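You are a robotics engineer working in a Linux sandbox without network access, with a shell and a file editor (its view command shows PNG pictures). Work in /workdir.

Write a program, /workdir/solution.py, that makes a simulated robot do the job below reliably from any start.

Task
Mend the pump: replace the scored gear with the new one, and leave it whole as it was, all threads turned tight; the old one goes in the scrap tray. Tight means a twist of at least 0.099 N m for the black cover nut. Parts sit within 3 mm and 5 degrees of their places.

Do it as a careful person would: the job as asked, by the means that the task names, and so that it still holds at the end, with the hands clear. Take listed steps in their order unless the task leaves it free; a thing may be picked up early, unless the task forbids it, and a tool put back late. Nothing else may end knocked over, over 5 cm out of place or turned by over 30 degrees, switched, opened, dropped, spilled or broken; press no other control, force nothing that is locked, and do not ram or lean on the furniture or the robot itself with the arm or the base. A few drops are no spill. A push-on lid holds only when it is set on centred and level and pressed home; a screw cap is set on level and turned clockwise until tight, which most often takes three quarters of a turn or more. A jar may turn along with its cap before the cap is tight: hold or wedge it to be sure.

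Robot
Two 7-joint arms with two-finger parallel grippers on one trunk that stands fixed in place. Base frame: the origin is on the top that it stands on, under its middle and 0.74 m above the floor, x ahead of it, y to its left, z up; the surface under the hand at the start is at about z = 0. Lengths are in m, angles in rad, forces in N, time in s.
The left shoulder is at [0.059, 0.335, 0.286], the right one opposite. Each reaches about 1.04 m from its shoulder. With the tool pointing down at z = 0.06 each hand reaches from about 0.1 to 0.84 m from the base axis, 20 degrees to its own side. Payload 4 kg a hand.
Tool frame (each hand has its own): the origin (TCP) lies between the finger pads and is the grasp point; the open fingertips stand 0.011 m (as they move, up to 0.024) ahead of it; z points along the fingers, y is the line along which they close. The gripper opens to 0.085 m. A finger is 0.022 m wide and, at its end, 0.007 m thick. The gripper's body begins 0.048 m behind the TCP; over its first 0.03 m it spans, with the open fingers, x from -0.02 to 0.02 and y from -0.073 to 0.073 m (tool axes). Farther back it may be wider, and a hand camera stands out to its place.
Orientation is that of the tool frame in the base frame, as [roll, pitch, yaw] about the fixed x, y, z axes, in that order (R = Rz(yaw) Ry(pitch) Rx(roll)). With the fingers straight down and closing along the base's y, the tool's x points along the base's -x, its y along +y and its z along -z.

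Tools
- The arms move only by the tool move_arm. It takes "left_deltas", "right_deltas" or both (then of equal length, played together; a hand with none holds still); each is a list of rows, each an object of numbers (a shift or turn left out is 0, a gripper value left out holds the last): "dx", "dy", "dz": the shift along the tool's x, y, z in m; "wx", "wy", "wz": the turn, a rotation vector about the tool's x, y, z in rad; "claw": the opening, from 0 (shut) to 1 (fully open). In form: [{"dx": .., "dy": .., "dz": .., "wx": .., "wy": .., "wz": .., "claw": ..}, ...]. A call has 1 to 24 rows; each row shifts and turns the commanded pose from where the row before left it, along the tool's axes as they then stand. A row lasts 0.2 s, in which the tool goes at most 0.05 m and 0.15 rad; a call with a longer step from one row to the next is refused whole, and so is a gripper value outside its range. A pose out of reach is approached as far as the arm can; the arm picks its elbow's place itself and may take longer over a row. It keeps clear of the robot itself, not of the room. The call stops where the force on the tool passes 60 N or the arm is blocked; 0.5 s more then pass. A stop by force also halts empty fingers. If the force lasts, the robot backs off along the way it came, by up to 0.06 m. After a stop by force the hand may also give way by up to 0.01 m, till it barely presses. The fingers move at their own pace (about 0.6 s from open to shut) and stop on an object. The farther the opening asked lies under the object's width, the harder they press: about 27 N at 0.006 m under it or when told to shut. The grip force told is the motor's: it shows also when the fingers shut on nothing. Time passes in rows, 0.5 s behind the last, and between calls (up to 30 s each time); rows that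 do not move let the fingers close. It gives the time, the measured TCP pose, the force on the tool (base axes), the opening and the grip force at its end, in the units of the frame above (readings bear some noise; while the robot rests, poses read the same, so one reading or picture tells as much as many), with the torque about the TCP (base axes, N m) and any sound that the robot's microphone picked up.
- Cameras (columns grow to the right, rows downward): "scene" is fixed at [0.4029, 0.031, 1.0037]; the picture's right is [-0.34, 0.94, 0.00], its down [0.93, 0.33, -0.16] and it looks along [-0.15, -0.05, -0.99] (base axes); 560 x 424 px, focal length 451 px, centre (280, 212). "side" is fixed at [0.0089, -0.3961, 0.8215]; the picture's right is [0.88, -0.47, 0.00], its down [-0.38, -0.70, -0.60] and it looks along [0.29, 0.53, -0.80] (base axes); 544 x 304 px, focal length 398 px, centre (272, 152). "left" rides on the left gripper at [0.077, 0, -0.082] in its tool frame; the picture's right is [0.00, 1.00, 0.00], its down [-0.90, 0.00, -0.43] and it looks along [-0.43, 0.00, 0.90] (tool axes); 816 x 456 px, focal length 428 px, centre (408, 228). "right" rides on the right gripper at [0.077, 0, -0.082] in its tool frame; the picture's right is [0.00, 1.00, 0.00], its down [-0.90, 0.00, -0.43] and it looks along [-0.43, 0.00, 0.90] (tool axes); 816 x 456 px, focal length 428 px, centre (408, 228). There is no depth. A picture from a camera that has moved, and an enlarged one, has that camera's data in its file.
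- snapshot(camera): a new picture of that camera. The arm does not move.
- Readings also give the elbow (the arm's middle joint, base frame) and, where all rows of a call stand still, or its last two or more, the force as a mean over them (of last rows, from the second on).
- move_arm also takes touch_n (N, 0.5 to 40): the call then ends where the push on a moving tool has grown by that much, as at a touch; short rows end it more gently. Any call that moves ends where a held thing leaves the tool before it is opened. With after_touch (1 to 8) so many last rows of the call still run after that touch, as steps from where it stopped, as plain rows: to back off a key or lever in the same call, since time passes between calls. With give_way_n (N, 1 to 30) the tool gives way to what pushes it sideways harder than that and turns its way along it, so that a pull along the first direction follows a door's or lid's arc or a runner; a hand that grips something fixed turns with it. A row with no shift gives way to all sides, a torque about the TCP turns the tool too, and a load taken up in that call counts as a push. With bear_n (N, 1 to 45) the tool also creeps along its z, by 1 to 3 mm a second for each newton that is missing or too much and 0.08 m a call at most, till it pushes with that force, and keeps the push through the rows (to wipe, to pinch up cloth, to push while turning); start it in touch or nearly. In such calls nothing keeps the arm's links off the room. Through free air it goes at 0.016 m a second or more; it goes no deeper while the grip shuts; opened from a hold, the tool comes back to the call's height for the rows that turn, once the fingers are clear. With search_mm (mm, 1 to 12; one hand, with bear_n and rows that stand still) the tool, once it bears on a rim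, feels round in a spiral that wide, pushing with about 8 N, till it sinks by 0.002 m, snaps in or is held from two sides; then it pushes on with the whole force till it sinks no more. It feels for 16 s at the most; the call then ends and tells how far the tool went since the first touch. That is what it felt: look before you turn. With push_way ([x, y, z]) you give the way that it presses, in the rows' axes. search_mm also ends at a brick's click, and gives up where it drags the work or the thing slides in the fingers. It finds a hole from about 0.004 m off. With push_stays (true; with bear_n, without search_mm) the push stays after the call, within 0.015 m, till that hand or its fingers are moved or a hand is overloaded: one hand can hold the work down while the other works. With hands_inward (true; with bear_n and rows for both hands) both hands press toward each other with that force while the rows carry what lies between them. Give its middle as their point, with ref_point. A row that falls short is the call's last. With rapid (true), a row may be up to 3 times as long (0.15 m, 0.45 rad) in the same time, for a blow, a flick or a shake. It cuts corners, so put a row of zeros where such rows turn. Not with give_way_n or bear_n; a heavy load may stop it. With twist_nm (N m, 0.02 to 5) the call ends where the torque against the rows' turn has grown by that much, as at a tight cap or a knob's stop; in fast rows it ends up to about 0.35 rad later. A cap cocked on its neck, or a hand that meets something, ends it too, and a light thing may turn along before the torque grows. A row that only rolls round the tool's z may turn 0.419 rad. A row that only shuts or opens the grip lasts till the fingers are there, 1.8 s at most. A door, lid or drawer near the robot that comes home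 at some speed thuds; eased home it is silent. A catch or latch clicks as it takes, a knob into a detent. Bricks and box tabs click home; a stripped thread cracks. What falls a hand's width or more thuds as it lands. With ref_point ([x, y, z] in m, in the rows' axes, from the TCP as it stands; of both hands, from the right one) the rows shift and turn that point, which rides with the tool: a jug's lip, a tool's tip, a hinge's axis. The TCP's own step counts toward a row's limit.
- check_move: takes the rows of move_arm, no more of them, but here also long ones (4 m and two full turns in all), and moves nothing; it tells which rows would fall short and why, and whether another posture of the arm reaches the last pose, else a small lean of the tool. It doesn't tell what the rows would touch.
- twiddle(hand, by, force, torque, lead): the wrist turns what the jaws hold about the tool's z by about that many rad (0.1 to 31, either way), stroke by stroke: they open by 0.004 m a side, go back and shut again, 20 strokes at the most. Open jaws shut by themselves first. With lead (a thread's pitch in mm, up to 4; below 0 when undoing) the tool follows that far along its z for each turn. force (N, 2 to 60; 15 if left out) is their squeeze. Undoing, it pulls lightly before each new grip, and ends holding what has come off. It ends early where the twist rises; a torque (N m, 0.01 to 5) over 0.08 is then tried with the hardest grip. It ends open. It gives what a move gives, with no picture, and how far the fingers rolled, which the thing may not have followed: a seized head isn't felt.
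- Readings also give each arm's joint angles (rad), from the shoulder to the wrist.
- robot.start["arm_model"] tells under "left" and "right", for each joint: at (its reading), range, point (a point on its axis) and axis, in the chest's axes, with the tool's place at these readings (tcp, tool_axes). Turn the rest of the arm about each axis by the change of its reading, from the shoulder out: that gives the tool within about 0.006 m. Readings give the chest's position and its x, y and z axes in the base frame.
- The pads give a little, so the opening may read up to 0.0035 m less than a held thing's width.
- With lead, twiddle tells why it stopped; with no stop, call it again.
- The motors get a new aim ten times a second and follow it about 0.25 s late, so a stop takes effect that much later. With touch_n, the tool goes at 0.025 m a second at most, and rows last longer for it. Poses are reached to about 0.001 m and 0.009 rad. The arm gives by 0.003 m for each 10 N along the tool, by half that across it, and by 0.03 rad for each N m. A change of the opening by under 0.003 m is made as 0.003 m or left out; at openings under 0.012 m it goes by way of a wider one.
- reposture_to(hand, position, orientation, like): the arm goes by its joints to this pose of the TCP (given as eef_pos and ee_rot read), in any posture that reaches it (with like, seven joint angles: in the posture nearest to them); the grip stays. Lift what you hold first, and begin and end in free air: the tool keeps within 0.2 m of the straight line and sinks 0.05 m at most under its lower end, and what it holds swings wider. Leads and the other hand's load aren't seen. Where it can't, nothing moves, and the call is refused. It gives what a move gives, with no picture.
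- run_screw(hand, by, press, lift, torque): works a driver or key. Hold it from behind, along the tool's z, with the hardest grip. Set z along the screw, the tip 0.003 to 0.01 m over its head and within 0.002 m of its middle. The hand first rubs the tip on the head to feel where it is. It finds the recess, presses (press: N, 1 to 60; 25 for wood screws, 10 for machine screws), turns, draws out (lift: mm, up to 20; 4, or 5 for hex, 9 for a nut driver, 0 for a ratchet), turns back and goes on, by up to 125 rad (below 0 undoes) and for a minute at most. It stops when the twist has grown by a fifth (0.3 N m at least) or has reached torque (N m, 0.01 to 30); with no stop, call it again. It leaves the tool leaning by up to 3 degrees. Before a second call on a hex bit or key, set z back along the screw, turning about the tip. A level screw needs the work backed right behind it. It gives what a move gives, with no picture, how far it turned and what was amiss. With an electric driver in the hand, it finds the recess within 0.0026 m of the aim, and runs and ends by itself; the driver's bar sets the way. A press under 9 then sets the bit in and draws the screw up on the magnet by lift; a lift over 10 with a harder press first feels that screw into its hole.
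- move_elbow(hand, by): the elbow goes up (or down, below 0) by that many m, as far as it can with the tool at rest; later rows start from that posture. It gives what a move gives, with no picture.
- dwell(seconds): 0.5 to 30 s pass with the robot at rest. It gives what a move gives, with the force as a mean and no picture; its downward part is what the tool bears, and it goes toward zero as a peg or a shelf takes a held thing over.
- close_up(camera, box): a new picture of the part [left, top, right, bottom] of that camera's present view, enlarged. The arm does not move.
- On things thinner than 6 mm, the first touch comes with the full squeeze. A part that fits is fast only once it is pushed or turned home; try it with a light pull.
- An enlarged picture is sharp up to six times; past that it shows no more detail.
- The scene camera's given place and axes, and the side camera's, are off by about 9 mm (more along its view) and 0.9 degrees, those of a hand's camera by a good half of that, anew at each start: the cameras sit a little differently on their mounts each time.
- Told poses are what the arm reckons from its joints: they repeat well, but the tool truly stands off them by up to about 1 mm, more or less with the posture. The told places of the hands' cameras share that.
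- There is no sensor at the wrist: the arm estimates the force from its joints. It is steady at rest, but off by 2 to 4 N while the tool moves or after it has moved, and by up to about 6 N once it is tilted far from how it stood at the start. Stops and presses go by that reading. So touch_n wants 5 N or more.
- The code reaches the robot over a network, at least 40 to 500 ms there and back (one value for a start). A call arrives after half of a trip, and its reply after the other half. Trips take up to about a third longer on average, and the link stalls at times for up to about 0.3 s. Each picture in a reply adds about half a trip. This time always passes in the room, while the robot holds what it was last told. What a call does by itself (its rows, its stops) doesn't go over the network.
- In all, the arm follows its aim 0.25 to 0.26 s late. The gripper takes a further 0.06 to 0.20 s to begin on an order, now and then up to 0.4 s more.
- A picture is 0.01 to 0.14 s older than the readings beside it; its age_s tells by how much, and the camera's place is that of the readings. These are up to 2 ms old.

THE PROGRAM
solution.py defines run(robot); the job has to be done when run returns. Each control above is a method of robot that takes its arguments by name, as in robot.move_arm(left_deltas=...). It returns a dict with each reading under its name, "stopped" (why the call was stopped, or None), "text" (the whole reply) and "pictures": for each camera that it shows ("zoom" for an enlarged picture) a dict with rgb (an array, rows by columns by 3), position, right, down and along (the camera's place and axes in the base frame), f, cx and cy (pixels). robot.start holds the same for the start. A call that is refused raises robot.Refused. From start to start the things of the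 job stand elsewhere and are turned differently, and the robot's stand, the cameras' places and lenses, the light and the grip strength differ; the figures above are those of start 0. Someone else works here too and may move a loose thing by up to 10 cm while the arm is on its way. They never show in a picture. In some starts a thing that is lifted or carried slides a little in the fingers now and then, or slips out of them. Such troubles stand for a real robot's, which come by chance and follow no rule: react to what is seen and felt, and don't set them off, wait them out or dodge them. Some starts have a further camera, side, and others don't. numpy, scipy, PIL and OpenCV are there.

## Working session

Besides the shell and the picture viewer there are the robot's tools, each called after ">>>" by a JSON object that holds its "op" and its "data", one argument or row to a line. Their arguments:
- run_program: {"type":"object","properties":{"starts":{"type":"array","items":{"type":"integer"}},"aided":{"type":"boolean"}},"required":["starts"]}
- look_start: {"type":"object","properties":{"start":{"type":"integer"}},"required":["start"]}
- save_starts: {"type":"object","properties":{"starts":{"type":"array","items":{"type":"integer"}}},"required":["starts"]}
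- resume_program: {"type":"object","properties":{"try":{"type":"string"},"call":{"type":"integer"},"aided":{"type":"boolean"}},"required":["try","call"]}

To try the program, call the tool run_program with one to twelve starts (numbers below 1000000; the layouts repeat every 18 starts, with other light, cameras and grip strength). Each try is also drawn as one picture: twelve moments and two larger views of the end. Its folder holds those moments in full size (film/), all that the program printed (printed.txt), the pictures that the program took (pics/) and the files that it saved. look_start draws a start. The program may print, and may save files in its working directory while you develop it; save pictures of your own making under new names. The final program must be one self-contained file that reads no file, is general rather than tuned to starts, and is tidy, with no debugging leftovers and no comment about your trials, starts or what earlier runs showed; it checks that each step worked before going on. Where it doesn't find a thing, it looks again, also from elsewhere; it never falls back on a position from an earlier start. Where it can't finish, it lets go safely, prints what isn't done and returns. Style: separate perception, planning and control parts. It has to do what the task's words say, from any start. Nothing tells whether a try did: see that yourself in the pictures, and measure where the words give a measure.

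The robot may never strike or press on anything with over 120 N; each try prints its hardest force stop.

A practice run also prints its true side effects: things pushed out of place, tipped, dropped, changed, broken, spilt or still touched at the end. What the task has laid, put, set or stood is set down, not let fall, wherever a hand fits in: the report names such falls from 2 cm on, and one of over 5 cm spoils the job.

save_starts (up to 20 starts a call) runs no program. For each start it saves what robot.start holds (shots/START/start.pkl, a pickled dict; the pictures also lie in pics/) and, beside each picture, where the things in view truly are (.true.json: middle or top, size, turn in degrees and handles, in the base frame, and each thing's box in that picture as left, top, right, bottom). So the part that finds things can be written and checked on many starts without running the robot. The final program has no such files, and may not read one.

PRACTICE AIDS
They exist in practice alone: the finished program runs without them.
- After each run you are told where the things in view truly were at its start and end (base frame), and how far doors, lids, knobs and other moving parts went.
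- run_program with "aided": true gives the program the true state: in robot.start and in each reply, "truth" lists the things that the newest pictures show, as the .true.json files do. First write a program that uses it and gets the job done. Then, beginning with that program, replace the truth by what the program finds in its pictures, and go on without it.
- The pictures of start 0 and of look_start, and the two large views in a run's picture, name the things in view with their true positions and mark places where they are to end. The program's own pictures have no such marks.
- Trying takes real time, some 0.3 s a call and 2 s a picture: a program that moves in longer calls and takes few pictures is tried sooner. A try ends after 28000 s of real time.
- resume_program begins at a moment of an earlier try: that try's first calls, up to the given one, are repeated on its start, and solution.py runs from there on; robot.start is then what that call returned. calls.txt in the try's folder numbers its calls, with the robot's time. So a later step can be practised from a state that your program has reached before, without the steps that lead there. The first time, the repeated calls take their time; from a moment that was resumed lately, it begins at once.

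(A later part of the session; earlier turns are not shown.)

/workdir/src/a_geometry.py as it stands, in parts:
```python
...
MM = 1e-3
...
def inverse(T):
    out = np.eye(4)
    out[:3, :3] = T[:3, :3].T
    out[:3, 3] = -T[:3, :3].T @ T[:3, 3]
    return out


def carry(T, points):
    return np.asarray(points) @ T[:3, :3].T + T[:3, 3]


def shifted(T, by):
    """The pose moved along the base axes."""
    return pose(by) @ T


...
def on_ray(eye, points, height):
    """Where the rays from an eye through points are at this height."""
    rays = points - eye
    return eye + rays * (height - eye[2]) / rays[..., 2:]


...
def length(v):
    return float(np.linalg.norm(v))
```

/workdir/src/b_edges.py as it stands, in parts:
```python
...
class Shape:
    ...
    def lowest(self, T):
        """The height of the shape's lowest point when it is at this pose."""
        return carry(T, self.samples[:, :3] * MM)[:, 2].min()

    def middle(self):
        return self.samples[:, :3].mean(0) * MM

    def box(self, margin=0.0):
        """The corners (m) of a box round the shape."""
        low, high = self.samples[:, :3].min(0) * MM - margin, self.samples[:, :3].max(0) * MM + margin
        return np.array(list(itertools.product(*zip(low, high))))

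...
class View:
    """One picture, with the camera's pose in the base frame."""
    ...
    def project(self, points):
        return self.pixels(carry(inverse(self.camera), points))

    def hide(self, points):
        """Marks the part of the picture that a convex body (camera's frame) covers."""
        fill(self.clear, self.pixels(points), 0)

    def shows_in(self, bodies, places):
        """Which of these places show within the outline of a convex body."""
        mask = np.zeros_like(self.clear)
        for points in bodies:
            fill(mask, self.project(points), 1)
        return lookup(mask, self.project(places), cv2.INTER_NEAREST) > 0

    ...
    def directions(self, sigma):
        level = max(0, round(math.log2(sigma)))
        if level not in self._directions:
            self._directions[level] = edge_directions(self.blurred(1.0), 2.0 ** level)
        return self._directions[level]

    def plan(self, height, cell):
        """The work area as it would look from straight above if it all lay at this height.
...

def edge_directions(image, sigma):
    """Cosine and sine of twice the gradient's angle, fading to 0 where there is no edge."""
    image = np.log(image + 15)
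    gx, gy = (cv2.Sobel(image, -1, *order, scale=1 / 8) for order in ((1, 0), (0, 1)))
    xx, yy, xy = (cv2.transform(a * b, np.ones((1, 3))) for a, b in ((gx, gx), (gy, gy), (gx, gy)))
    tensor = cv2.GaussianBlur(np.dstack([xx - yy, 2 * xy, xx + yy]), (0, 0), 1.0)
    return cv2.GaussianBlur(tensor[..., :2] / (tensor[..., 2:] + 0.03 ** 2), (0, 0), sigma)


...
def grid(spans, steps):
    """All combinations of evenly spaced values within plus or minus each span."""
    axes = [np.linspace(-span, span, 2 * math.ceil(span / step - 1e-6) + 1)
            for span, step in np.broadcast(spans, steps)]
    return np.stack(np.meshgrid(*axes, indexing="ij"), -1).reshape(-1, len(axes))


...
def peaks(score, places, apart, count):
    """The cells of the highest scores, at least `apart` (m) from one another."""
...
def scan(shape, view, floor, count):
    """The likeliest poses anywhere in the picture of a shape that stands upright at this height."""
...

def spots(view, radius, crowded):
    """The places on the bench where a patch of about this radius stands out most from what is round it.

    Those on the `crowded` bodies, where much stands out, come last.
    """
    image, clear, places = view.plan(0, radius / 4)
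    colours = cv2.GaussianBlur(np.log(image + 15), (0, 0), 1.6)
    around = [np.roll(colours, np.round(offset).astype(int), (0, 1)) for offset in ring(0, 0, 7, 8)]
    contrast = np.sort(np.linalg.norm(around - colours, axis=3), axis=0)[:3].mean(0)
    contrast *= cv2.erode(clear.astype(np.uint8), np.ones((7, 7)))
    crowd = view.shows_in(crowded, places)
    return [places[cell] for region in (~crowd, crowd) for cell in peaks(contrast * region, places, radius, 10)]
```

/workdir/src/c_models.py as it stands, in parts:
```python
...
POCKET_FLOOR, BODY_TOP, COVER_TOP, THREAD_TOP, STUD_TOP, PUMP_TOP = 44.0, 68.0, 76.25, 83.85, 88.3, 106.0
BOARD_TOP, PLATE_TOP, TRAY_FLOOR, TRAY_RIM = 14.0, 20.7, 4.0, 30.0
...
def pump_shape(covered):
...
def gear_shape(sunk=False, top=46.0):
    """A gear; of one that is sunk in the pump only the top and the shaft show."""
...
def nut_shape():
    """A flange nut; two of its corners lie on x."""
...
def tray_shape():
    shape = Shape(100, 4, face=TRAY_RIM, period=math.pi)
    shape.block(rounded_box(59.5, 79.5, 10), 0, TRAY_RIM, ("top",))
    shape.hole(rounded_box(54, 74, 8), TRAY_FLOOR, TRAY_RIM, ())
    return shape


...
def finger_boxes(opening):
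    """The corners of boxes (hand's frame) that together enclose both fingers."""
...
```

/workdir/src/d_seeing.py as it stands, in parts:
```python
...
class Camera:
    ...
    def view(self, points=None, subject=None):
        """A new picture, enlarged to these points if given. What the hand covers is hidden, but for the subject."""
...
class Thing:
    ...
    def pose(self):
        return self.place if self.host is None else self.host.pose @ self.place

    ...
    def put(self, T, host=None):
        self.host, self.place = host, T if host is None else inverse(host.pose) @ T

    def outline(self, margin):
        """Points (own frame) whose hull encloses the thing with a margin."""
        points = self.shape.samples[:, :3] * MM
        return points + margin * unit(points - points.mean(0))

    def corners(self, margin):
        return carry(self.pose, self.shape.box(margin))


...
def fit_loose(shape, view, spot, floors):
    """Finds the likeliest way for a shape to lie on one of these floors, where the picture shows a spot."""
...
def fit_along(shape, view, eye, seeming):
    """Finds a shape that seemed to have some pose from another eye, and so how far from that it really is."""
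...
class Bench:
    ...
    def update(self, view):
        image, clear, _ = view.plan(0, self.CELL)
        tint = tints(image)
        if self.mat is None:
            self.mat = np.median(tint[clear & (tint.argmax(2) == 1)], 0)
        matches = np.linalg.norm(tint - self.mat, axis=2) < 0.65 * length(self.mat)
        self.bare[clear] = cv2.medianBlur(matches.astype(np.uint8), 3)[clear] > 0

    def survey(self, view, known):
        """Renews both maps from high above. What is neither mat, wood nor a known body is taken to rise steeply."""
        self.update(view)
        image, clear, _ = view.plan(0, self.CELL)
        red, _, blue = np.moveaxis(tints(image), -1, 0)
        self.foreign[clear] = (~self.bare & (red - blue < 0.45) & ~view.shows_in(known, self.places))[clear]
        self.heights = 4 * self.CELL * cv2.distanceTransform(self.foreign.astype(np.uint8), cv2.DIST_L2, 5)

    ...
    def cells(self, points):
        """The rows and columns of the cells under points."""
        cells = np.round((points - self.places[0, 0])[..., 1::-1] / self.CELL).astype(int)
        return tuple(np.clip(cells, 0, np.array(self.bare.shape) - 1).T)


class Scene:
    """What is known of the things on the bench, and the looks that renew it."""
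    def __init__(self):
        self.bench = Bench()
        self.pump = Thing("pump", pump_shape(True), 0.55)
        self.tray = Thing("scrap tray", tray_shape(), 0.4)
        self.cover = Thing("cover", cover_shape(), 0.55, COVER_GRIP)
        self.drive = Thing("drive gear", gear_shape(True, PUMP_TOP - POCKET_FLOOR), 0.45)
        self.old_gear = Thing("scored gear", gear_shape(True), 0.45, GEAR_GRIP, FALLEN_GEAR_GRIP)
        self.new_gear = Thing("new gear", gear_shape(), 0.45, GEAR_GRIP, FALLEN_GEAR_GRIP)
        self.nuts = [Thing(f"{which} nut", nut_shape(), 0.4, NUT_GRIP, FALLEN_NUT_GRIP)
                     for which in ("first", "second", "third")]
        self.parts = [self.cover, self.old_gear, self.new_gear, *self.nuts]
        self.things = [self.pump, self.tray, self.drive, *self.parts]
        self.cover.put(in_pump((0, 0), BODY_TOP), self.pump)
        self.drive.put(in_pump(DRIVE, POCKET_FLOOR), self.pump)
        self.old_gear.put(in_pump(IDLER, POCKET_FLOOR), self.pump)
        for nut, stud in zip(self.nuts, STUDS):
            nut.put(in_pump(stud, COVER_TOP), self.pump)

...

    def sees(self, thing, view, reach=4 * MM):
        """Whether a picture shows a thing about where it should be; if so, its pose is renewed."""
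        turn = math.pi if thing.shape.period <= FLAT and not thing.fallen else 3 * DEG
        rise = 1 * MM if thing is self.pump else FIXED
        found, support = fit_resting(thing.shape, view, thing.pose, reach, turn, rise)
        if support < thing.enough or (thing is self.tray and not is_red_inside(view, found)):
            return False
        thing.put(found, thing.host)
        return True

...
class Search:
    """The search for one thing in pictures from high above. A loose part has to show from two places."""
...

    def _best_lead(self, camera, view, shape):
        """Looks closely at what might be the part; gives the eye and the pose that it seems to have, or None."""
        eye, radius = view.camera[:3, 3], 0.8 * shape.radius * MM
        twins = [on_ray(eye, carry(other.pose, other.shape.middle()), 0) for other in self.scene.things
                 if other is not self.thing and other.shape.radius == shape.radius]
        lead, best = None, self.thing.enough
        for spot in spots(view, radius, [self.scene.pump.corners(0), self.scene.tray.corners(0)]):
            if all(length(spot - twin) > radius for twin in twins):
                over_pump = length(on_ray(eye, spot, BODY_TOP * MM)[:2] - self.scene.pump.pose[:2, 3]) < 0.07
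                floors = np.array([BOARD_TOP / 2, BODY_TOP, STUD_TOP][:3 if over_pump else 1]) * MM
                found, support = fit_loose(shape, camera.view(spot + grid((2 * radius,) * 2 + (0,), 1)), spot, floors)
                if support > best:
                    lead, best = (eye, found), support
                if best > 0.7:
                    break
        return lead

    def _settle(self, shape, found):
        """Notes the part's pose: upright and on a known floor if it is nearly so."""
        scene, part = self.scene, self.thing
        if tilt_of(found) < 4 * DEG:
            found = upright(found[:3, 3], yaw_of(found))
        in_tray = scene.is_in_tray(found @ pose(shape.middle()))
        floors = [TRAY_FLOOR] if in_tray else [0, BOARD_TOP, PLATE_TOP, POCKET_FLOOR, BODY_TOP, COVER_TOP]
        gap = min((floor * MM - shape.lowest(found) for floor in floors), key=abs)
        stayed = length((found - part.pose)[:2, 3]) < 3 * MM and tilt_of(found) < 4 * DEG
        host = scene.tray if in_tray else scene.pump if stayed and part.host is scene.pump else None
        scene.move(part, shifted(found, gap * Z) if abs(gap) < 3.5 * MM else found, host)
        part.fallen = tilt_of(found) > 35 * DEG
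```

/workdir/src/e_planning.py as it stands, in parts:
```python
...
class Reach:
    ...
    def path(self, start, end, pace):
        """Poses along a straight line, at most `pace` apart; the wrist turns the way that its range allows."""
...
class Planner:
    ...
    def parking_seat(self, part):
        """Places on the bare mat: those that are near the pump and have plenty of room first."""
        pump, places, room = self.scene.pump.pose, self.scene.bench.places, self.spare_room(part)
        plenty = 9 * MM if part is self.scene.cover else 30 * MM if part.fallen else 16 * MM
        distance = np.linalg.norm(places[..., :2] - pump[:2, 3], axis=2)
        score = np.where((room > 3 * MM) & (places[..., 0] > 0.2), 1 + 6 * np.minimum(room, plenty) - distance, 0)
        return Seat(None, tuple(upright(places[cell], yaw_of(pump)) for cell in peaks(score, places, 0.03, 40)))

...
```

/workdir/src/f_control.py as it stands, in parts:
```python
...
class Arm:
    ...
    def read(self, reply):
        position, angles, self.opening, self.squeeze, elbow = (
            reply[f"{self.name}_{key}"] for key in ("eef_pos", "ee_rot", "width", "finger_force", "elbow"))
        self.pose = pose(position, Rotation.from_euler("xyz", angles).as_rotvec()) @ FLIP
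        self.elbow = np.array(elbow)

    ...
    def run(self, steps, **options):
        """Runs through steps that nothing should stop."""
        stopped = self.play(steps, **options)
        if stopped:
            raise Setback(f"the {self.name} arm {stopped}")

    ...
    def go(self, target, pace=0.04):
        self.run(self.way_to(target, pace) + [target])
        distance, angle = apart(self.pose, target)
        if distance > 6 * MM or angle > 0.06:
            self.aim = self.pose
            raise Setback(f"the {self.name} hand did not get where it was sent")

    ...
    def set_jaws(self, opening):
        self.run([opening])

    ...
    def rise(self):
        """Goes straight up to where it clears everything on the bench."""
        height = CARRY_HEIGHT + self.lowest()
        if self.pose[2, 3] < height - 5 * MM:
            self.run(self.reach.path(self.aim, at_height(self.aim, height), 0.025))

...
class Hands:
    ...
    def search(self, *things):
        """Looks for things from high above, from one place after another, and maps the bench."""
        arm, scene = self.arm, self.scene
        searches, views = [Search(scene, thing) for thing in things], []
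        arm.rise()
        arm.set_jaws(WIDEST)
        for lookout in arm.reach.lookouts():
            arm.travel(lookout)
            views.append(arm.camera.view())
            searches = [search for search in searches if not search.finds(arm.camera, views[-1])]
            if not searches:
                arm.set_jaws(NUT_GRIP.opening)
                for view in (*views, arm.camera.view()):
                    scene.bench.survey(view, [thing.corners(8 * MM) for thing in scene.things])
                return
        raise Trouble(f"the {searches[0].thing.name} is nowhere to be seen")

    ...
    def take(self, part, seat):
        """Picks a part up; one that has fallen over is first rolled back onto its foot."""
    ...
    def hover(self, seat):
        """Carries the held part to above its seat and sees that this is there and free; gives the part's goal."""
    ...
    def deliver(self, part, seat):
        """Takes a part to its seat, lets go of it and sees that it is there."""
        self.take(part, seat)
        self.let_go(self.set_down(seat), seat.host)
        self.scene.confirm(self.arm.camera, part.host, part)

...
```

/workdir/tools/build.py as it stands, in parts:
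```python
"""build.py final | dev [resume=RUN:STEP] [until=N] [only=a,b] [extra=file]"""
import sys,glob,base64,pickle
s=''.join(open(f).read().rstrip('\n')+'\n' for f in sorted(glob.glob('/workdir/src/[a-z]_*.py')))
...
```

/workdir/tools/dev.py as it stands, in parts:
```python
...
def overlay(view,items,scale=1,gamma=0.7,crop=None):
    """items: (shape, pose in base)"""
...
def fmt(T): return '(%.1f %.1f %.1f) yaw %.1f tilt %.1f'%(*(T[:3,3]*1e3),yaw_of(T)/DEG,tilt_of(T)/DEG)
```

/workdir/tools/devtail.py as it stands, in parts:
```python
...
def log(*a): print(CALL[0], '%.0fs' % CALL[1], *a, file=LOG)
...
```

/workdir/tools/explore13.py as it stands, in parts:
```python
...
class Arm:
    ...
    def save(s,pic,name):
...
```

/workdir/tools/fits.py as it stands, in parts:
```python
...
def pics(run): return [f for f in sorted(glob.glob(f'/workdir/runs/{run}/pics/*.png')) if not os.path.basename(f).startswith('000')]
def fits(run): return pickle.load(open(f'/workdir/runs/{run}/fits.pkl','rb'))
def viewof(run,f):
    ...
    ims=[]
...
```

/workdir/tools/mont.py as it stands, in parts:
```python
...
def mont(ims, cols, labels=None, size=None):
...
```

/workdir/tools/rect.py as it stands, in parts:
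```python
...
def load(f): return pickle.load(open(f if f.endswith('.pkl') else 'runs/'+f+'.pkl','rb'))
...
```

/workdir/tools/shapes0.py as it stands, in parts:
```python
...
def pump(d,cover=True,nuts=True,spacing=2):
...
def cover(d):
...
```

View /workdir/view/o.png

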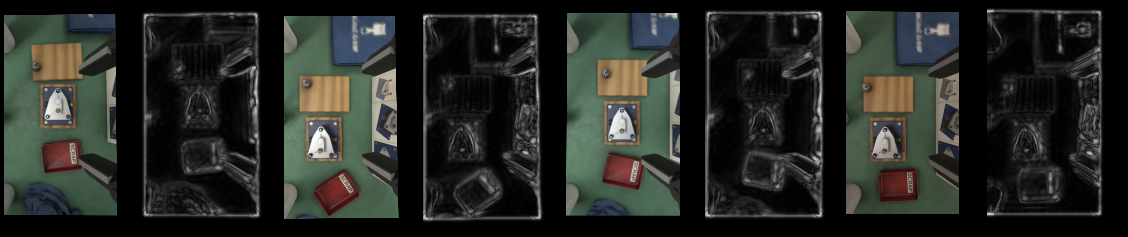

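```bash
cd /workdir && python - <<'E'
def sub(f,a,b):
    s=open(f).read(); assert s.count(a)==1,(f,a,s.count(a)); open(f,'w').write(s.replace(a,b))
s=open('src/b_edges.py').read()
i=s.index('def spots(')
s=s[:i]+'''def spots(view, radius, crowded):
    """The places on the bench where a patch of about this radius, unlike what is round it, has edges in all directions.

    Those on the `crowded` bodies, where there are many such, come last.
    """
    image, clear, places = view.plan(0, radius / 8)
    tensor = edge_tensor(image) * cv2.erode(clear.astype(np.uint8), np.ones((7, 7)))[..., None]
    tensor = cv2.GaussianBlur(tensor / np.sqrt(tensor[..., 2:] + 0.03 ** 2), (0, 0), 5)
    corners = tensor[..., 2] - np.linalg.norm(tensor[..., :2], axis=2)
    score = corners - 2 * cv2.GaussianBlur(corners, (0, 0), 16)
    crowd = view.shows_in(crowded, places)
    return [places[cell] for region in (~crowd, crowd) for cell in peaks(score * region, places, radius, 8)]
'''
open('src/b_edges.py','w').write(s)
sub('src/b_edges.py','''def edge_directions(image, sigma):
    """Cosine and sine of twice the gradient's angle, fading to 0 where there is no edge."""
    image = np.log(image + 15)
    gx, gy = (cv2.Sobel(image, -1, *order, scale=1 / 8) for order in ((1, 0), (0, 1)))
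    xx, yy, xy = (cv2.transform(a * b, np.ones((1, 3))) for a, b in ((gx, gx), (gy, gy), (gx, gy)))
    tensor = cv2.GaussianBlur(np.dstack([xx - yy, 2 * xy, xx + yy]), (0, 0), 1.0)
''','''def edge_tensor(image):
    """The squared gradient times the cosine and the sine of twice its angle, and by itself."""
    image = np.log(image + 15)
    gx, gy = (cv2.Sobel(image, -1, *order, scale=1 / 8) for order in ((1, 0), (0, 1)))
    xx, yy, xy = (cv2.transform(a * b, np.ones((1, 3))) for a, b in ((gx, gx), (gy, gy), (gx, gy)))
    return np.dstack([xx - yy, 2 * xy, xx + yy])


def edge_directions(image, sigma):
    """Cosine and sine of twice the gradient's angle, fading to 0 where there is no edge."""
    tensor = cv2.GaussianBlur(edge_tensor(image), (0, 0), 1.0)
''')
E
cd tools; python t12.py | cut -c1-60; grep -n "fit#1[67][0-9] \|STEP 10" ../runs/019_start34/log.txt | cut -c1-150 | sed -n 6,24p; python - <<'E'
from fits import *
from PIL import Image
P=pics('019_start34');print([(k+1,os.path.basename(P[k])) for k in range(164,176)])
P=pics('018_start26');print([(k+1,os.path.basename(P[k])) for k in range(len(P)-14,len(P))]);print([(f['n'],f['key'][:5],round(f['s'],2)) for f in fits('018_start26')[-16:]])
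E
```

```text
27 rank 1 d 6.1 sup 0.72 tilt 1 t 0.13 1.02 0.78 red True [a
28 rank 0 d 8.8 sup 0.76 tilt 1 t 0.12 1.04 0.87 red True [a
29 rank 0 d 10.7 sup 0.75 tilt 0 t 0.11 0.95 0.74 red True [
30 rank 2 d 8.2 sup 0.74 tilt 1 t 0.12 1.05 0.83 red True [a
31 rank 1 d 10.9 sup 0.68 tilt 1 t 0.13 1.00 0.98 red True [
32 rank 2 d 10.3 sup 0.69 tilt 1 t 0.13 1.05 0.87 red True [
33 rank 0 d 5.1 sup 0.72 tilt 0 t 0.12 1.01 0.73 red True [a
34 rank 0 d 4.7 sup 0.77 tilt 0 t 0.12 1.07 0.65 red True [a
35 rank 0 d 5.9 sup 0.78 tilt 0 t 0.11 0.98 0.68 red True [a
36 rank 1 d 8.7 sup 0.69 tilt 1 t 0.12 0.95 0.61 red True [a
528:459 876s    fit#162 nut() (185.0 -133.4 78.3) y3.6 t0.0 sup 0.84 n 319 mv [ 0.1  0.3 -0. ] 0.3 TRUE [ 185. -133.   84.] -87.0 0
533:463 888s    fit#163 pump(True) (222.9 -90.7 0.1) y0.1 t0.1 sup 0.93 n 388 mv [ 0.1 -0.1 -0.2] 0.0 TRUE [223. -90.  51.] -90.0 0
534:463 888s    fit#163 nut() (185.1 -133.8 77.3) y124.2 t0.0 sup 0.86 n 318 mv [0.1 0.2 0. ] 0.6 TRUE [ 185. -133.   83.] 34.0 0
539:467 899s    fit#164 pump(True) (223.0 -90.7 0.2) y0.1 t0.1 sup 0.95 n 324 mv [0.1 0.1 0. ] -0.0 TRUE [223. -90.  51.] -90.0 0
540:467 899s    fit#164 nut() (185.2 -133.7 76.5) y-110.4 t0.0 sup 0.84 n 318 mv [ 0.2  0.3 -0. ] -0.2 TRUE [ 185. -134.   82.] 160.0 0
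542:467 899s STEP 10 putting nut 3 back
546:471 906s    fit#165 nut() (330.8 -6.8 0.0) y119.2 t0.0 sup 0.67 n 318 mv [ 0.2 -0.   0. ] -0.9 TRUE [330.  -7.   6.] 30.0 0
548:473 909s    fit#166 nut() (325.7 -5.3 0.0) y112.2 t0.0 sup 0.01 n 280 mv [-5.1  1.4  0. ] -7.0 TRUE [331. -87.   6.] 41.0 0
552:477 913s    fit#167 nut() (333.3 -8.5 0.0) y90.7 t0.0 sup 0.00 n 334 mv [ 2.5 -1.8 -0. ] -28.5 TRUE [331. -87.   6.] 41.0 0
556:483 921s    fit#170 nut() (208.8 -42.9 0.0) y2.5 t0.0 sup 0.38 n 334 mv [1.5 0.4 0. ] -5.2 TRUE [223. -39.  82.] -145.0 0
557:484 921s    fit#171 nut() (163.0 -157.3 0.0) y14.0 t0.0 sup 0.37 n 337 mv [ 0.6 -1.   0. ] 6.4 TRUE [ 185. -134.   82.] 160.0 0
558:485 921s    fit#172 nut() (329.9 -87.4 -0.0) y10.3 t0.0 sup 0.90 n 334 mv [-0.2  0.4 -0. ] 2.6 TRUE [331. -87.   6.] 41.0 0
561:488 931s    fit#173 nut() (330.8 -87.0 0.0) y10.9 t0.0 sup 0.63 n 318 mv [0.9 0.4 0. ] 0.6 TRUE [331. -87.   6.] 41.0 0
563:490 934s    fit#174 nut() (330.9 -87.1 0.0) y10.9 t0.0 sup 0.71 n 318 mv [ 0.1 -0.1  0. ] 0.1 TRUE [331. -87.   6.] 41.0 0
568:495 943s    fit#175 nut() (261.3 -133.2 121.6) y119.7 t0.7 sup 0.68 n 219 mv [-0.1  0.2  0.3] 0.0 TRUE [ 261. -133.  127.] 150.0 0
569:496 943s    fit#176 pump(True) (222.9 -90.5 0.4) y-0.5 t0.2 sup 0.85 n 491 mv [-0.1  0.4  0.3] -0.6 TRUE [223. -90.  51.] -90.0 0
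571:498 945s    fit#177 nut() (260.4 -134.4 104.7) y120.0 t0.2 sup 0.61 n 219 mv [ 0. -0.  0.] 0.2 TRUE [ 260. -134.  110.] 150.0 1
579:506 962s    fit#178 pump(True) (223.0 -91.0 0.4) y0.0 t0.2 sup 0.81 n 427 mv [ 0.  -0.2 -0. ] 0.6 TRUE [223. -90.  51.] -90.0 0
580:506 962s    fit#178 nut() (261.2 -133.8 83.4) y-120.2 t0.0 sup 0.85 n 318 mv [ 0.2  0.4 -0. ] -0.3 TRUE [ 261. -133.   89.] -90.0 0
[(165, '523_zoom.png'), (166, '525_zoom.png'), (167, '529_zoom.png'), (168, '532_right.png'), (169, '534_right.png'), (170, '535_zoom.png'), (171, '536_zoom.png'), (172, '537_zoom.png'), (173, '540_zoom.png'), (174, '542_zoom.png'), (175, '547_zoom.png'), (176, '548_zoom.png')]
[(143, '387_zoom.png'), (144, '388_zoom.png'), (145, '392_left.png'), (146, '394_left.png'), (147, '395_zoom.png'), (148, '396_zoom.png'), (149, '397_zoom.png'), (150, '398_zoom.png'), (151, '401_left.png'), (152, '403_left.png'), (153, '404_zoom.png'), (154, '405_zoom.png'), (155, '406_zoom.png'), (156, '407_zoom.png')]
[(135, 'gear_', 0.78), (136, 'tray_', 0.9), (137, 'pump_', 0.92), (138, 'gear_', 0.09), (141, 'gear_', 0.12), (142, 'gear_', 0.06), (143, 'gear_', 0.08), (144, 'gear_', 0.05), (147, 'gear_', 0.15), (148, 'gear_', 0.19), (149, 'gear_', 0.15), (150, 'gear_', 0.18), (153, 'gear_', 0.15), (154, 'gear_', 0.07), (155, 'gear_', 0.15), (156, 'gear_', 0.07)]
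```

```bash
cd /workdir/tools && cat > t15.py <<'E'
from fits import *
def wv(run,n,nf,arm,st):
    F=[f for f in fits(run) if f['n']==nf][0];s=pickle.load(open(f'/workdir/runs/{run}/state{st}.pkl','rb'));d=s['arms'][arm]
    v=View(dict(rgb=np.array(Image.open(pics(run)[n-1]).convert('RGB')),f=d['f'],cx=408,cy=228),F['camera'])
    for b in finger_boxes(.0853): v.hide(carry(inverse(d['mount']),b))
    T=s['things'];return v,[carry(T['pump'][1],pump_shape(True).box()),carry(T['scrap tray'][1],tray_shape().box())]
ims=[]
v,c=wv('019_start34',169,170,'right',10)
sp=spots(v,8*MM,c);print([int(length(p[:2]-(.331,-.087))*1e3) for p in sp])
im=v.rgb.astype('u1').copy()
for k,p in enumerate(sp): q=tuple(v.project(p).astype(int));cv2.circle(im,q,9,(255,255,0));cv2.putText(im,str(k),(q[0]+9,q[1]),0,.4,(255,0,255))
ims.append(im)
k=int(np.argmin([length(p[:2]-(.331,-.087)) for p in sp]));z=viewof('019_start34',[f for f in fits('019_start34') if f['n']==172][0]);T,s=fit_loose(nut_shape(),z,sp[k],[7*MM]);print(fmt(T),s)
lead=None
for n,nf in ((146,147),(152,153)):
    v,c=wv('018_start26',n,nf,'left',5);sp=spots(v,17.6*MM,c);im=v.rgb.astype('u1').copy()
    R=[fit_loose(gear_shape(),v,p,[7*MM]) for p in sp]
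    print([round(r[1],2) for r in R]);T,s=max(R,key=lambda r:r[1]);print(fmt(T),s,gear_shape().lowest(T))
    if lead: T2,s2=fit_along(gear_shape(),v,*lead);print('along',fmt(T2),s2,gear_shape().lowest(T2))
    lead=v.camera[:3,3],T
    im=overlay(v,[(gear_shape(),T)],gamma=1)
    for k,p in enumerate(sp): q=tuple(v.project(p).astype(int));cv2.circle(im,q,22,(255,255,0));cv2.putText(im,str(k),(q[0]+22,q[1]),0,.4,(255,0,255))
    ims.append(im)
mont(ims[:2],2,size=(612,342)).save('/workdir/view/o.png')
E
python t15.py
```

```text
[116, 212, 160, 176, 240, 270, 4, 208, 131, 190, 226, 180, 170, 192, 179, 211]
(329.9 -87.4 0.4) yaw 10.4 tilt 0.0 0.8746518105849582
[0.39, 0.36, 0.49, 0.29, 0.44, 0.37, 0.45, 0.43, 0.64, 0.65, 0.6, 0.55, 0.38, 0.59, 0.46, 0.35]
(288.1 36.7 24.1) yaw 36.1 tilt 2.0 0.652267818574514 0.024766181648648977
[0.71, 0.3, 0.28, 0.38, 0.4, 0.29, 0.16, 0.34, 0.58, 0.5, 0.79, 0.37, 0.47, 0.61, 0.33, 0.46]
(297.3 22.9 22.5) yaw 36.0 tilt 10.1 0.786692759295499 0.02043465329014682
along (292.0 31.4 53.6) yaw 35.6 tilt 2.0 0.6466739367502726 0.05423727408777182
```

View /workdir/view/o.png

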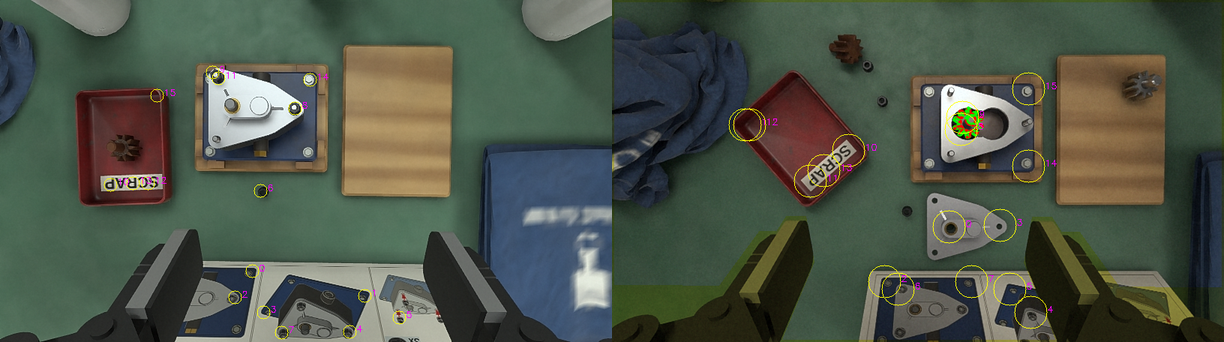

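```bash
cd /workdir && python - <<'E'
def sub(f,a,b):
    s=open(f).read(); assert s.count(a)==1,(f,a,s.count(a)); open(f,'w').write(s.replace(a,b))
s=open('src/b_edges.py').read()
i=s.index('def spots(')
s=s[:i]+'''def patchiness(view, radius):
    """For places on the bench: how much a patch of this radius, unlike what is round it, has edges in all directions."""
    image, clear, places = view.plan(0, radius / 8)
    tensor = edge_tensor(image) * cv2.erode(clear.astype(np.uint8), np.ones((7, 7)))[..., None]
    tensor = cv2.GaussianBlur(tensor / np.sqrt(tensor[..., 2:] + 0.03 ** 2), (0, 0), 5)
    corners = tensor[..., 2] - np.linalg.norm(tensor[..., :2], axis=2)
    return corners - cv2.GaussianBlur(corners, (0, 0), 16), places
'''
open('src/b_edges.py','w').write(s)
f='src/d_seeing.py'
sub(f,'''        return tuple(np.clip(cells, 0, np.array(self.bare.shape) - 1).T)''','''        return tuple(np.moveaxis(np.clip(cells, 0, np.array(self.bare.shape) - 1), -1, 0))''')
s=open(f).read()
i=s.index('    def _best_lead(');j=s.index('    def _settle(')
s=s[:i]+'''    def _spots(self, view, radius):
        """Places where the picture may show the part: on open ground first, then in the tray, then on the pump."""
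        scene = self.scene
        score, places = patchiness(view, radius)
        ground = cv2.GaussianBlur(np.float32(~scene.bench.foreign[scene.bench.cells(places)]), (0, 0), 16) ** 3
        ground[view.shows_in([other.body(0) for other in scene.things if other is not self.thing], places)] = 0
        regions = ground, *(view.shows_in([host.body(0)], places) for host in (scene.tray, scene.pump))
        return [places[cell] for region in regions for cell in peaks(score * region, places, radius, 6)]

    def _best_lead(self, camera, view, shape):
        """Looks closely at what might be the part; gives the eye and the pose that it seems to have, or None."""
        eye, radius = view.camera[:3, 3], 0.8 * shape.radius * MM
        twins = [on_ray(eye, carry(other.pose, other.shape.middle()), 0) for other in self.scene.things
                 if other is not self.thing and other.shape.radius == shape.radius]
        lead, best = None, self.thing.enough
        for spot in self._spots(view, radius):
            over_pump = length(on_ray(eye, spot, BODY_TOP * MM)[:2] - self.scene.pump.pose[:2, 3]) < 0.07
            floors = np.array([BOARD_TOP / 2, BODY_TOP, STUD_TOP][:3 if over_pump else 1]) * MM
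            found, support = fit_loose(shape, camera.view(spot + grid((2 * radius,) * 2 + (0,), 1)), spot, floors)
            seeming = on_ray(eye, carry(found, shape.middle()), 0)
            if support > best and all(length(seeming - twin) > radius for twin in twins):
                lead, best = (eye, found), support
            if best > 0.7:
                break
        return lead

'''+s[j:]
open(f,'w').write(s)
sub(f,'''    def corners(self, margin):
        return carry(self.pose, self.shape.box(margin))
''','''    def body(self, margin):
        """The same points in the base frame."""
        return carry(self.pose, self.outline(margin))
''')
sub(f,'''    def sees(self, thing, view, reach=4 * MM):''','''    def survey(self, view):
        self.bench.survey(view, [thing.body(10 * MM) for thing in self.things])

    def sees(self, thing, view, reach=4 * MM):''')
f='src/f_control.py'
sub(f,'''            views.append(arm.camera.view())
''','''            views.append(arm.camera.view())
            scene.survey(views[-1])
''')
sub(f,'''                    scene.bench.survey(view, [thing.corners(8 * MM) for thing in scene.things])
''','''                    scene.survey(view)
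''')
E
grep -n "corners(" src/*.py
```

```text
src/d_seeing.py:269:        return self.sees(thing, camera.view(thing.corners(reach + 3 * MM)), reach)
src/d_seeing.py:281:            view = arm.camera.view(part.corners(5 * MM * slack), subject=part)
src/e_planning.py:178:        obstacles = [other.corners(0) for other in scene.parts if other is not part and other.host is None]
src/f_control.py:217:        top = max(part.corners(0)[:, 2].max(), STUD_TOP * MM if part.host is self.scene.pump else 0)
```

```bash
cd /workdir && python - <<'E'
def sub(f,a,b):
    s=open(f).read(); assert s.count(a)==1,(f,a,s.count(a)); open(f,'w').write(s.replace(a,b))
f='src/d_seeing.py'
sub(f,'''        return carry(self.pose, self.outline(margin))
''','''        return carry(self.pose, self.outline(margin))

    def corners(self, margin):
        return carry(self.pose, self.shape.box(margin))
''')
E
cd tools; cat > t15.py <<'E'
from fits import *
def wv(run,n,nf,arm,st):
    F=[f for f in fits(run) if f['n']==nf][0];s=pickle.load(open(f'/workdir/runs/{run}/state{st}.pkl','rb'));d=s['arms'][arm]
    v=View(dict(rgb=np.array(Image.open(pics(run)[n-1]).convert('RGB')),f=d['f'],cx=408,cy=228),F['camera'])
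    for b in finger_boxes(.0853): v.hide(carry(inverse(d['mount']),b))
    sc=Scene();N={t.name:t for t in sc.things};N.update({f'nut {k+1}':t for k,t in enumerate(sc.nuts)})
    for nme,(h,p,k) in s['things'].items(): N[nme].host=N.get(h);N[nme].place=p;N[nme].shape=eval(k)
    return v,sc
class Cam:
    def __init__(s,v): s.v=v
    def view(s,*a): return s.v
ims=[]
def trial(v,sc,part,true=None):
    was=part.pose,part.host;part.put(pose((0,.4,0)));sc.survey(v);S=Search(sc,part);shape=gear_shape() if part.shape.radius==22 else part.shape
    sp=S._spots(v,.8*shape.radius*MM);t=time.time();lead=S._best_lead(Cam(v),v,shape);t=time.time()-t
    if true is None: true=on_ray(v.camera[:3,3],carry(was[0],shape.middle()),0)[:2]
    d=[length(p[:2]-true) for p in sp];print(part.name,'rank',np.argmin(d),'d %.0f'%(min(d)*1e3),'lead',lead and fmt(lead[1]),'t %.1f'%t)
    part.put(*was);return lead,sp
v,sc=wv('019_start34',169,170,'right',10);trial(v,sc,sc.nuts[2],(.331,-.087))
for p in (sc.old_gear,sc.cover,sc.nuts[0]): trial(v,sc,p)
lead=None
for n,nf in ((146,147),(152,153)):
    v,sc=wv('018_start26',n,nf,'left',5)
    for p in (sc.cover,sc.new_gear,*sc.nuts): trial(v,sc,p)
    l,sp=trial(v,sc,sc.old_gear,(.2,-.09))
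    if lead: T2,s2=fit_along(gear_shape(),v,*lead);print('along',fmt(T2),s2,gear_shape().lowest(T2))
    lead=l;im=overlay(v,[(gear_shape(),l[1])],gamma=1)
    for k,p in enumerate(sp): q=tuple(v.project(p).astype(int));cv2.circle(im,q,22,(255,255,0));cv2.putText(im,str(k),(q[0]+22,q[1]),0,.4,(255,0,255))
    ims.append(im)
mont(ims[:2],2,size=(612,342)).save('/workdir/view/o.png')
E
python t15.py
```

```text
third nut rank 2 d 4 lead (329.3 -86.3 11.2) yaw 90.0 tilt 180.0 t 1.1
scored gear rank 6 d 51 lead (321.0 -242.6 39.7) yaw -66.8 tilt 119.8 t 23.0
cover rank 14 d 21 lead (223.3 -91.7 82.3) yaw -0.3 tilt 4.5 t 17.6
first nut rank 12 d 2 lead (329.3 -86.3 11.2) yaw 90.0 tilt 180.0 t 0.9
cover rank 15 d 91 lead (280.3 37.1 7.9) yaw 105.8 tilt 2.0 t 26.0
new gear rank 4 d 163 lead (356.1 -149.4 47.4) yaw 160.3 tilt 129.0 t 23.6
first nut rank 0 d 1 lead (253.6 -83.9 9.0) yaw 57.7 tilt 0.0 t 0.9
second nut rank 0 d 3 lead (413.2 -48.5 7.4) yaw 0.0 tilt 180.0 t 1.0
third nut rank 0 d 1 lead (201.4 -105.4 2.2) yaw -2.6 tilt 0.0 t 0.9
scored gear rank 0 d 26 lead (356.1 -149.4 47.4) yaw 160.3 tilt 129.0 t 23.5
cover rank 15 d 93 lead (293.6 51.7 61.9) yaw 0.1 tilt 0.5 t 24.7
new gear rank 2 d 12 lead (350.4 -142.3 37.7) yaw 164.7 tilt 119.1 t 28.1
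first nut rank 1 d 4 lead (252.3 -84.5 1.2) yaw -0.0 tilt 0.0 t 1.0
second nut rank 0 d 5 lead (413.3 -48.2 2.0) yaw 1.7 tilt 0.0 t 1.0
third nut rank 0 d 2 lead (201.7 -104.3 4.4) yaw -3.4 tilt 0.0 t 1.0
scored gear rank 0 d 26 lead (350.4 -142.3 37.7) yaw 164.7 tilt 119.1 t 26.6
along (355.7 -155.0 24.4) yaw 161.7 tilt 130.8 0.5456110154905336 -0.009497327897760845
```

```bash
cd /workdir/tools && cat > t16.py <<'E'
exec(open('t15.py').read().split('ims=[]')[0])
ims=[]
v,sc=wv('018_start26',146,147,'left',5);print(fmt(sc.new_gear.pose),fmt(sc.cover.pose))
for part in (sc.new_gear,):
    part.put(pose((0,.4,0)));sc.survey(v);radius=.8*part.shape.radius*MM
    score,places=patchiness(v,radius);im=v.plan(0,radius/8)[0].astype('u1').copy();ims.append(im[::-1].copy())
    im[sc.bench.foreign[sc.bench.cells(places)]]=(255,0,255);ims.append(im[::-1])
    ims.append(np.dstack([np.clip(score/score.max()*400,0,255).astype('u1')]*3)[::-1])
mont(ims,4).save('/workdir/view/o.png')
E
python t16.py
```

```text
(237.3 276.0 14.0) yaw 30.3 tilt 0.0 (435.7 34.7 0.0) yaw 0.0 tilt 0.0
```

View /workdir/view/o.png

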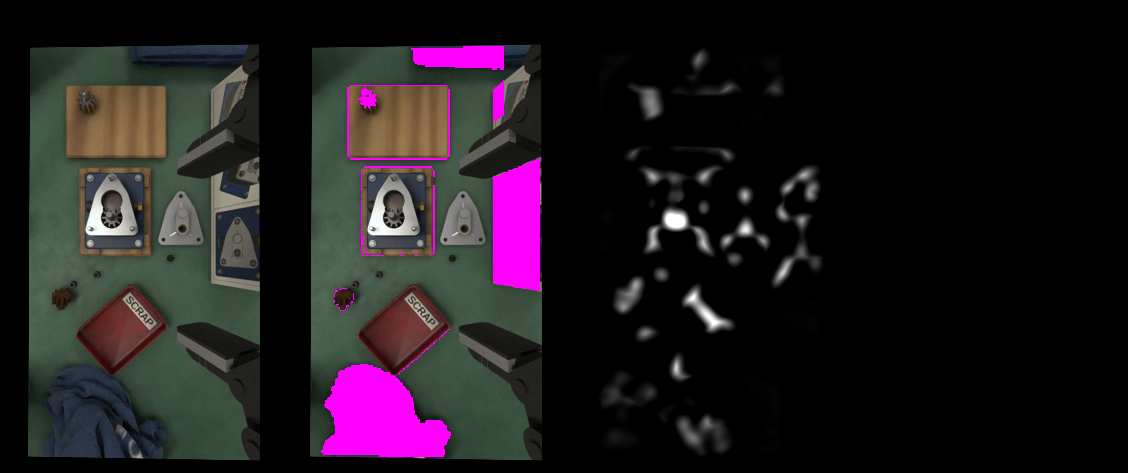

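```bash
cd /workdir/tools && cat > t16.py <<'E'
exec(open('t15.py').read().split('ims=[]')[0])
v,sc=wv('018_start26',146,147,'left',5)
part=sc.new_gear;part.put(pose((0,.4,0)));sc.survey(v);radius=.8*part.shape.radius*MM
score,places=patchiness(v,radius)
ground = cv2.GaussianBlur(np.float32(~sc.bench.foreign[sc.bench.cells(places)]), (0, 0), 16) ** 3
m=v.shows_in([o.body(0) for o in sc.things if o is not part],places)
for c in peaks(score*ground*~m,places,radius,12): print(np.round(places[c][:2]*1e3),'%.4f %.2f'%(score[c],ground[c]))
E
python t16.py
```

```text
[ 194. -115.] 0.1300 0.94
[ 170. -157.] 0.1267 0.92
[352. -29.] 0.1153 0.91
[227. -25.] 0.1156 0.88
[227. 136.] 0.1218 0.80
[ 176. -128.] 0.1014 0.92
[355. 138.] 0.1201 0.78
[ 212. -216.] 0.0982 0.93
[392. -18.] 0.0995 0.90
[436. 100.] 0.0912 0.90
[ 194. -135.] 0.0883 0.93
[236. 272.] 0.1136 0.69
```

```bash
cd /workdir && python - <<'E'
def sub(f,a,b):
    s=open(f).read(); assert s.count(a)==1,(f,a,s.count(a)); open(f,'w').write(s.replace(a,b))
f='src/d_seeing.py'
sub(f,'''    def body(self, margin):
        """The same points in the base frame."""
        return carry(self.pose, self.outline(margin))

''','')
sub(f,'thing.body(10 * MM)','thing.corners(8 * MM)')
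s=open(f).read()
i=s.index('    def _spots(');j=s.index('    def _best_lead(')
s=s[:i]+'''    def _spots(self, view, shape, radius):
        """Places where the picture may show the part: standing, or lying on open ground, in the tray or on the pump."""
        scene = self.scene
        for standing in scan(shape, view, BOARD_TOP / 2 * MM, 3):
            yield on_ray(view.camera[:3, 3], carry(standing, shape.middle()), 0)
        score, places = patchiness(view, radius)
        ground = cv2.GaussianBlur(np.float32(~scene.bench.foreign[scene.bench.cells(places)]), (0, 0), 16) ** 2
        ground[view.shows_in([other.corners(radius) for other in scene.things if other is not self.thing], places)] = 0
        for region in (ground, *(view.shows_in([host.corners(radius)], places) for host in (scene.tray, scene.pump))):
            yield from (places[cell] for cell in peaks(score * region, places, 1.5 * radius, 6))

'''+s[j:]
s=s.replace('self._spots(view, radius)','self._spots(view, shape, radius)')
open(f,'w').write(s)
E
cd tools; sed -i 's/sp=S._spots(v,.8\*shape.radius\*MM)/sp=list(S._spots(v,shape,.8*shape.radius*MM))/; s/(.2,-.09))/(.18,-.135))/' t15.py; sed -i 's/t=time.time();lead=S._best_lead(Cam(v),v,shape);t=time.time()-t/t=0;lead=None/; /if lead: T2/d; s/lead=l;im=overlay(v,\[(gear_shape(),l\[1\])\],gamma=1)/im=v.rgb.astype("u1").copy()/; s/np.argmin(d),/np.flatnonzero(np.array(d)<.6*shape.radius*MM),/' t15.py; python t15.py
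```

```text
third nut rank [2 3] d 1 lead None t 0.0
scored gear rank [0] d 1 lead None t 0.0
cover rank [ 0 17] d 14 lead None t 0.0
first nut rank [ 0 15] d 1 lead None t 0.0
cover rank [0] d 1 lead None t 0.0
new gear rank [1 7] d 0 lead None t 0.0
first nut rank [1 3] d 1 lead None t 0.0
second nut rank [3] d 3 lead None t 0.0
third nut rank [0 3] d 1 lead None t 0.0
scored gear rank [5] d 12 lead None t 0.0
cover rank [ 0 18] d 1 lead None t 0.0
new gear rank [1 3] d 0 lead None t 0.0
first nut rank [0 3] d 1 lead None t 0.0
second nut rank [3] d 5 lead None t 0.0
third nut rank [3] d 2 lead None t 0.0
scored gear rank [2 6] d 3 lead None t 0.0
```

```bash
cd /workdir && cat > tools/x_drop.py <<'E'

def drop_test(job, part, height, lean, before=None):
    done = []
    def step():
        h = job.hands
        if not done:
            if before: before()
            seat = job.planner.parking_seat(part)
            h.take(part, seat); goal = h.hover(seat); a = h.arm
            T = shifted(goal, height * Z) @ inverse(part.place)
            a.go(T @ pose(turn=lean * Y)); done.append(1); log('DROP', part.name)
            a.run([0.05, a.aim, a.aim]); a.rise(); a.set_jaws(0.0)
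        h.deliver(part, job.planner.parking_seat(part))
    return 'drop ' + part.name, step
_steps0 = _steps
def _steps(self):
    s = _steps0(self); sc = self.scene
    return s[:1] + [drop_test(self, sc.new_gear, 0.03, 0.8), drop_test(self, sc.new_gear, 0.08, -0.7)]
E
python tools/build.py dev extra=tools/x_drop.py
```

```text
1904 lines
```

>>> {"op": "run_program", "data": {
  "starts": [37,39,41],
  "aided": true
}}

```text
start 37: the program ran to its end; ended at 207 s after 139 calls; force stops 0; side effects: none; picture: runs/020_start37/film.png
truly, at the start (base frame, m): drive gear middle [0.294, 0.031, 0.075], turned -72.0 degrees; new gear middle [0.195, 0.256, 0.037], turned 80.0 degrees; gear cover middle [0.294, 0.056, 0.082], turned -90.0 degrees; black cover nut middle [0.294, 0.103, 0.082], turned -90.0 degrees; black cover nut middle [0.256, 0.009, 0.082], turned -90.0 degrees; black cover nut middle [0.332, 0.009, 0.082], turned -90.0 degrees; scrap tray top [0.343, -0.149, 0.004], turned -87.0 degrees; gear pump leaflet middle [0.599, 0.108, 0.133], turned -90.0 degrees; gear board middle [0.296, 0.245, 0.007], turned -90.0 degrees; scrap tray middle [0.343, -0.149, 0.015], turned -87.0 degrees; gear pump body middle [0.294, 0.052, 0.051], turned -90.0 degrees; oil pump board middle [0.294, 0.052, 0.011], turned -90.0 degrees; blue work t-shirt middle [0.265, -0.423, 0.039], its own corners (two of the hem, then the upper outer ends) [[0.145, -0.367, 0.002], [0.22, -0.399, 0.002], [0.245, -0.489, 0.001], [0.197, -0.295, 0.001]], the middle of its top edge [0.384, -0.445, 0.002], 14% lying open
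truly, at the end (base frame, m): drive gear middle [0.294, 0.031, 0.075], turned -72.0 degrees; new gear middle [0.451, -0.053, 0.023], turned 72.0 degrees; gear cover middle [0.294, 0.056, 0.082], turned -90.0 degrees; black cover nut middle [0.294, 0.103, 0.082], turned -90.0 degrees; black cover nut middle [0.256, 0.009, 0.082], turned -90.0 degrees; black cover nut middle [0.332, 0.009, 0.082], turned -90.0 degrees; scrap tray top [0.343, -0.149, 0.004], turned -87.0 degrees; blue work t-shirt middle [0.265, -0.423, 0.039], its own corners (two of the hem, then the upper outer ends) [[0.145, -0.367, 0.002], [0.22, -0.399, 0.002], [0.245, -0.489, 0.001], [0.197, -0.295, 0.001]], the middle of its top edge [0.384, -0.445, 0.002], 14% lying open; folded work t-shirt middle [0.516, 0.505, 0.029], turned -89.0 degrees
Setback: the new gear has left the fingers.
Setback: the new gear is not where it was.
Setback: the new gear has left the fingers.
Setback: the new gear is not where it was.
Setback: the new gear is not where it was.
The pump is mended.

start 39: the program ran to its end; ended at 198 s after 123 calls; force stops 0; side effects: none; picture: runs/020_start39/film.png
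truly, at the start (base frame, m): drive gear middle [0.294, -0.039, 0.075], turned -72.0 degrees; new gear middle [0.25, 0.219, 0.037], turned 163.0 degrees; gear cover middle [0.294, -0.015, 0.082], turned -90.0 degrees; black cover nut middle [0.294, 0.033, 0.082], turned -90.0 degrees; black cover nut middle [0.256, -0.061, 0.082], turned -90.0 degrees; black cover nut middle [0.332, -0.061, 0.082], turned -90.0 degrees; scrap tray top [0.325, -0.243, 0.004], turned -89.0 degrees; scrap tray middle [0.325, -0.243, 0.015], turned -89.0 degrees; blue work t-shirt middle [0.264, -0.494, 0.039], its own corners (two of the hem, then the upper outer ends) [[0.145, -0.437, 0.002], [0.22, -0.47, 0.002], [0.245, -0.56, 0.001], [0.197, -0.366, 0.001]], the middle of its top edge [0.384, -0.516, 0.002], 14% lying open; gear pump body middle [0.294, -0.018, 0.051], turned -90.0 degrees; gear pump leaflet middle [0.599, 0.037, 0.133], turned -90.0 degrees; gear board middle [0.296, 0.175, 0.007], turned -90.0 degrees; oil pump board middle [0.294, -0.018, 0.011], turned -90.0 degrees
truly, at the end (base frame, m): drive gear middle [0.294, -0.039, 0.075], turned -72.0 degrees; new gear middle [0.418, -0.133, 0.023], turned 108.0 degrees; gear cover middle [0.294, -0.015, 0.082], turned -90.0 degrees; black cover nut middle [0.294, 0.033, 0.082], turned -90.0 degrees; black cover nut middle [0.256, -0.061, 0.082], turned -90.0 degrees; black cover nut middle [0.332, -0.061, 0.082], turned -90.0 degrees; scrap tray top [0.325, -0.243, 0.004], turned -89.0 degrees; folded work t-shirt middle [0.516, 0.434, 0.029], turned -89.0 degrees; folded work t-shirt middle [0.508, 0.432, 0.009], turned -91.0 degrees; blue work t-shirt middle [0.264, -0.494, 0.039], its own corners (two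 of the hem, then the upper outer ends) [[0.145, -0.437, 0.002], [0.22, -0.47, 0.002], [0.245, -0.56, 0.001], [0.197, -0.366, 0.001]], the middle of its top edge [0.384, -0.516, 0.002], 14% lying open
Setback: the new gear has left the fingers.
Setback: the new gear is not where it was.
Setback: the new gear has left the fingers.
Setback: the new gear is not where it was.
The pump is mended.

start 41: the program ran to its end; ended at 308 s after 200 calls; force stops 0; side effects: none; picture: runs/020_start41/film.png
truly, at the start (base frame, m): drive gear middle [0.223, -0.11, 0.075], turned -72.0 degrees; new gear middle [0.147, 0.151, 0.037], turned 88.0 degrees; gear cover middle [0.223, -0.085, 0.082], turned -90.0 degrees; black cover nut middle [0.223, -0.038, 0.082], turned -90.0 degrees; black cover nut middle [0.185, -0.132, 0.082], turned -90.0 degrees; black cover nut middle [0.261, -0.132, 0.082], turned -90.0 degrees; scrap tray top [0.265, -0.312, 0.004], turned -118.0 degrees; gear pump leaflet middle [0.528, -0.034, 0.133], turned -90.0 degrees; blue work t-shirt middle [0.194, -0.564, 0.039], its own corners (two of the hem, then the upper outer ends) [[0.075, -0.508, 0.002], [0.15, -0.541, 0.002], [0.175, -0.63, 0.001], [0.126, -0.436, 0.001]], the middle of its top edge [0.313, -0.586, 0.002], 14% lying open; scrap tray middle [0.265, -0.312, 0.015], turned -118.0 degrees; crane pump handle middle [0.751, -0.281, 0.374], turned to -0.0 degrees (shut 0.0, open 40.0); gear pump body middle [0.223, -0.089, 0.051], turned -90.0 degrees
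truly, at the end (base frame, m): drive gear middle [0.223, -0.11, 0.075], turned -72.0 degrees; new gear middle [0.352, -0.199, 0.023], turned -36.0 degrees; gear cover middle [0.223, -0.085, 0.082], turned -90.0 degrees; black cover nut middle [0.223, -0.038, 0.082], turned -90.0 degrees; black cover nut middle [0.185, -0.132, 0.082], turned -90.0 degrees; black cover nut middle [0.261, -0.132, 0.082], turned -90.0 degrees; scrap tray top [0.265, -0.312, 0.004], turned -118.0 degrees; crane pump handle middle [0.751, -0.281, 0.374], turned to -0.0 degrees (shut 0.0, open 40.0); folded work t-shirt middle [0.445, 0.363, 0.029], turned -89.0 degrees; folded work t-shirt middle [0.438, 0.361, 0.009], turned -91.0 degrees
truly, parts that move: crane pump handle turns from 0 (shut) to 40 (open) degrees: -0 at the start, -0 to -0 on the way, -0 at the end
Setback: the new gear has left the fingers.
Setback: the new gear is not where it was.
Setback: the right hand did not get where it was sent.
Setback: the right hand did not get where it was sent.
Setback: the right hand did not get where it was sent.
Setback: the new gear has left the fingers.
Setback: the new gear is not where it was.
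The pump is mended.
```

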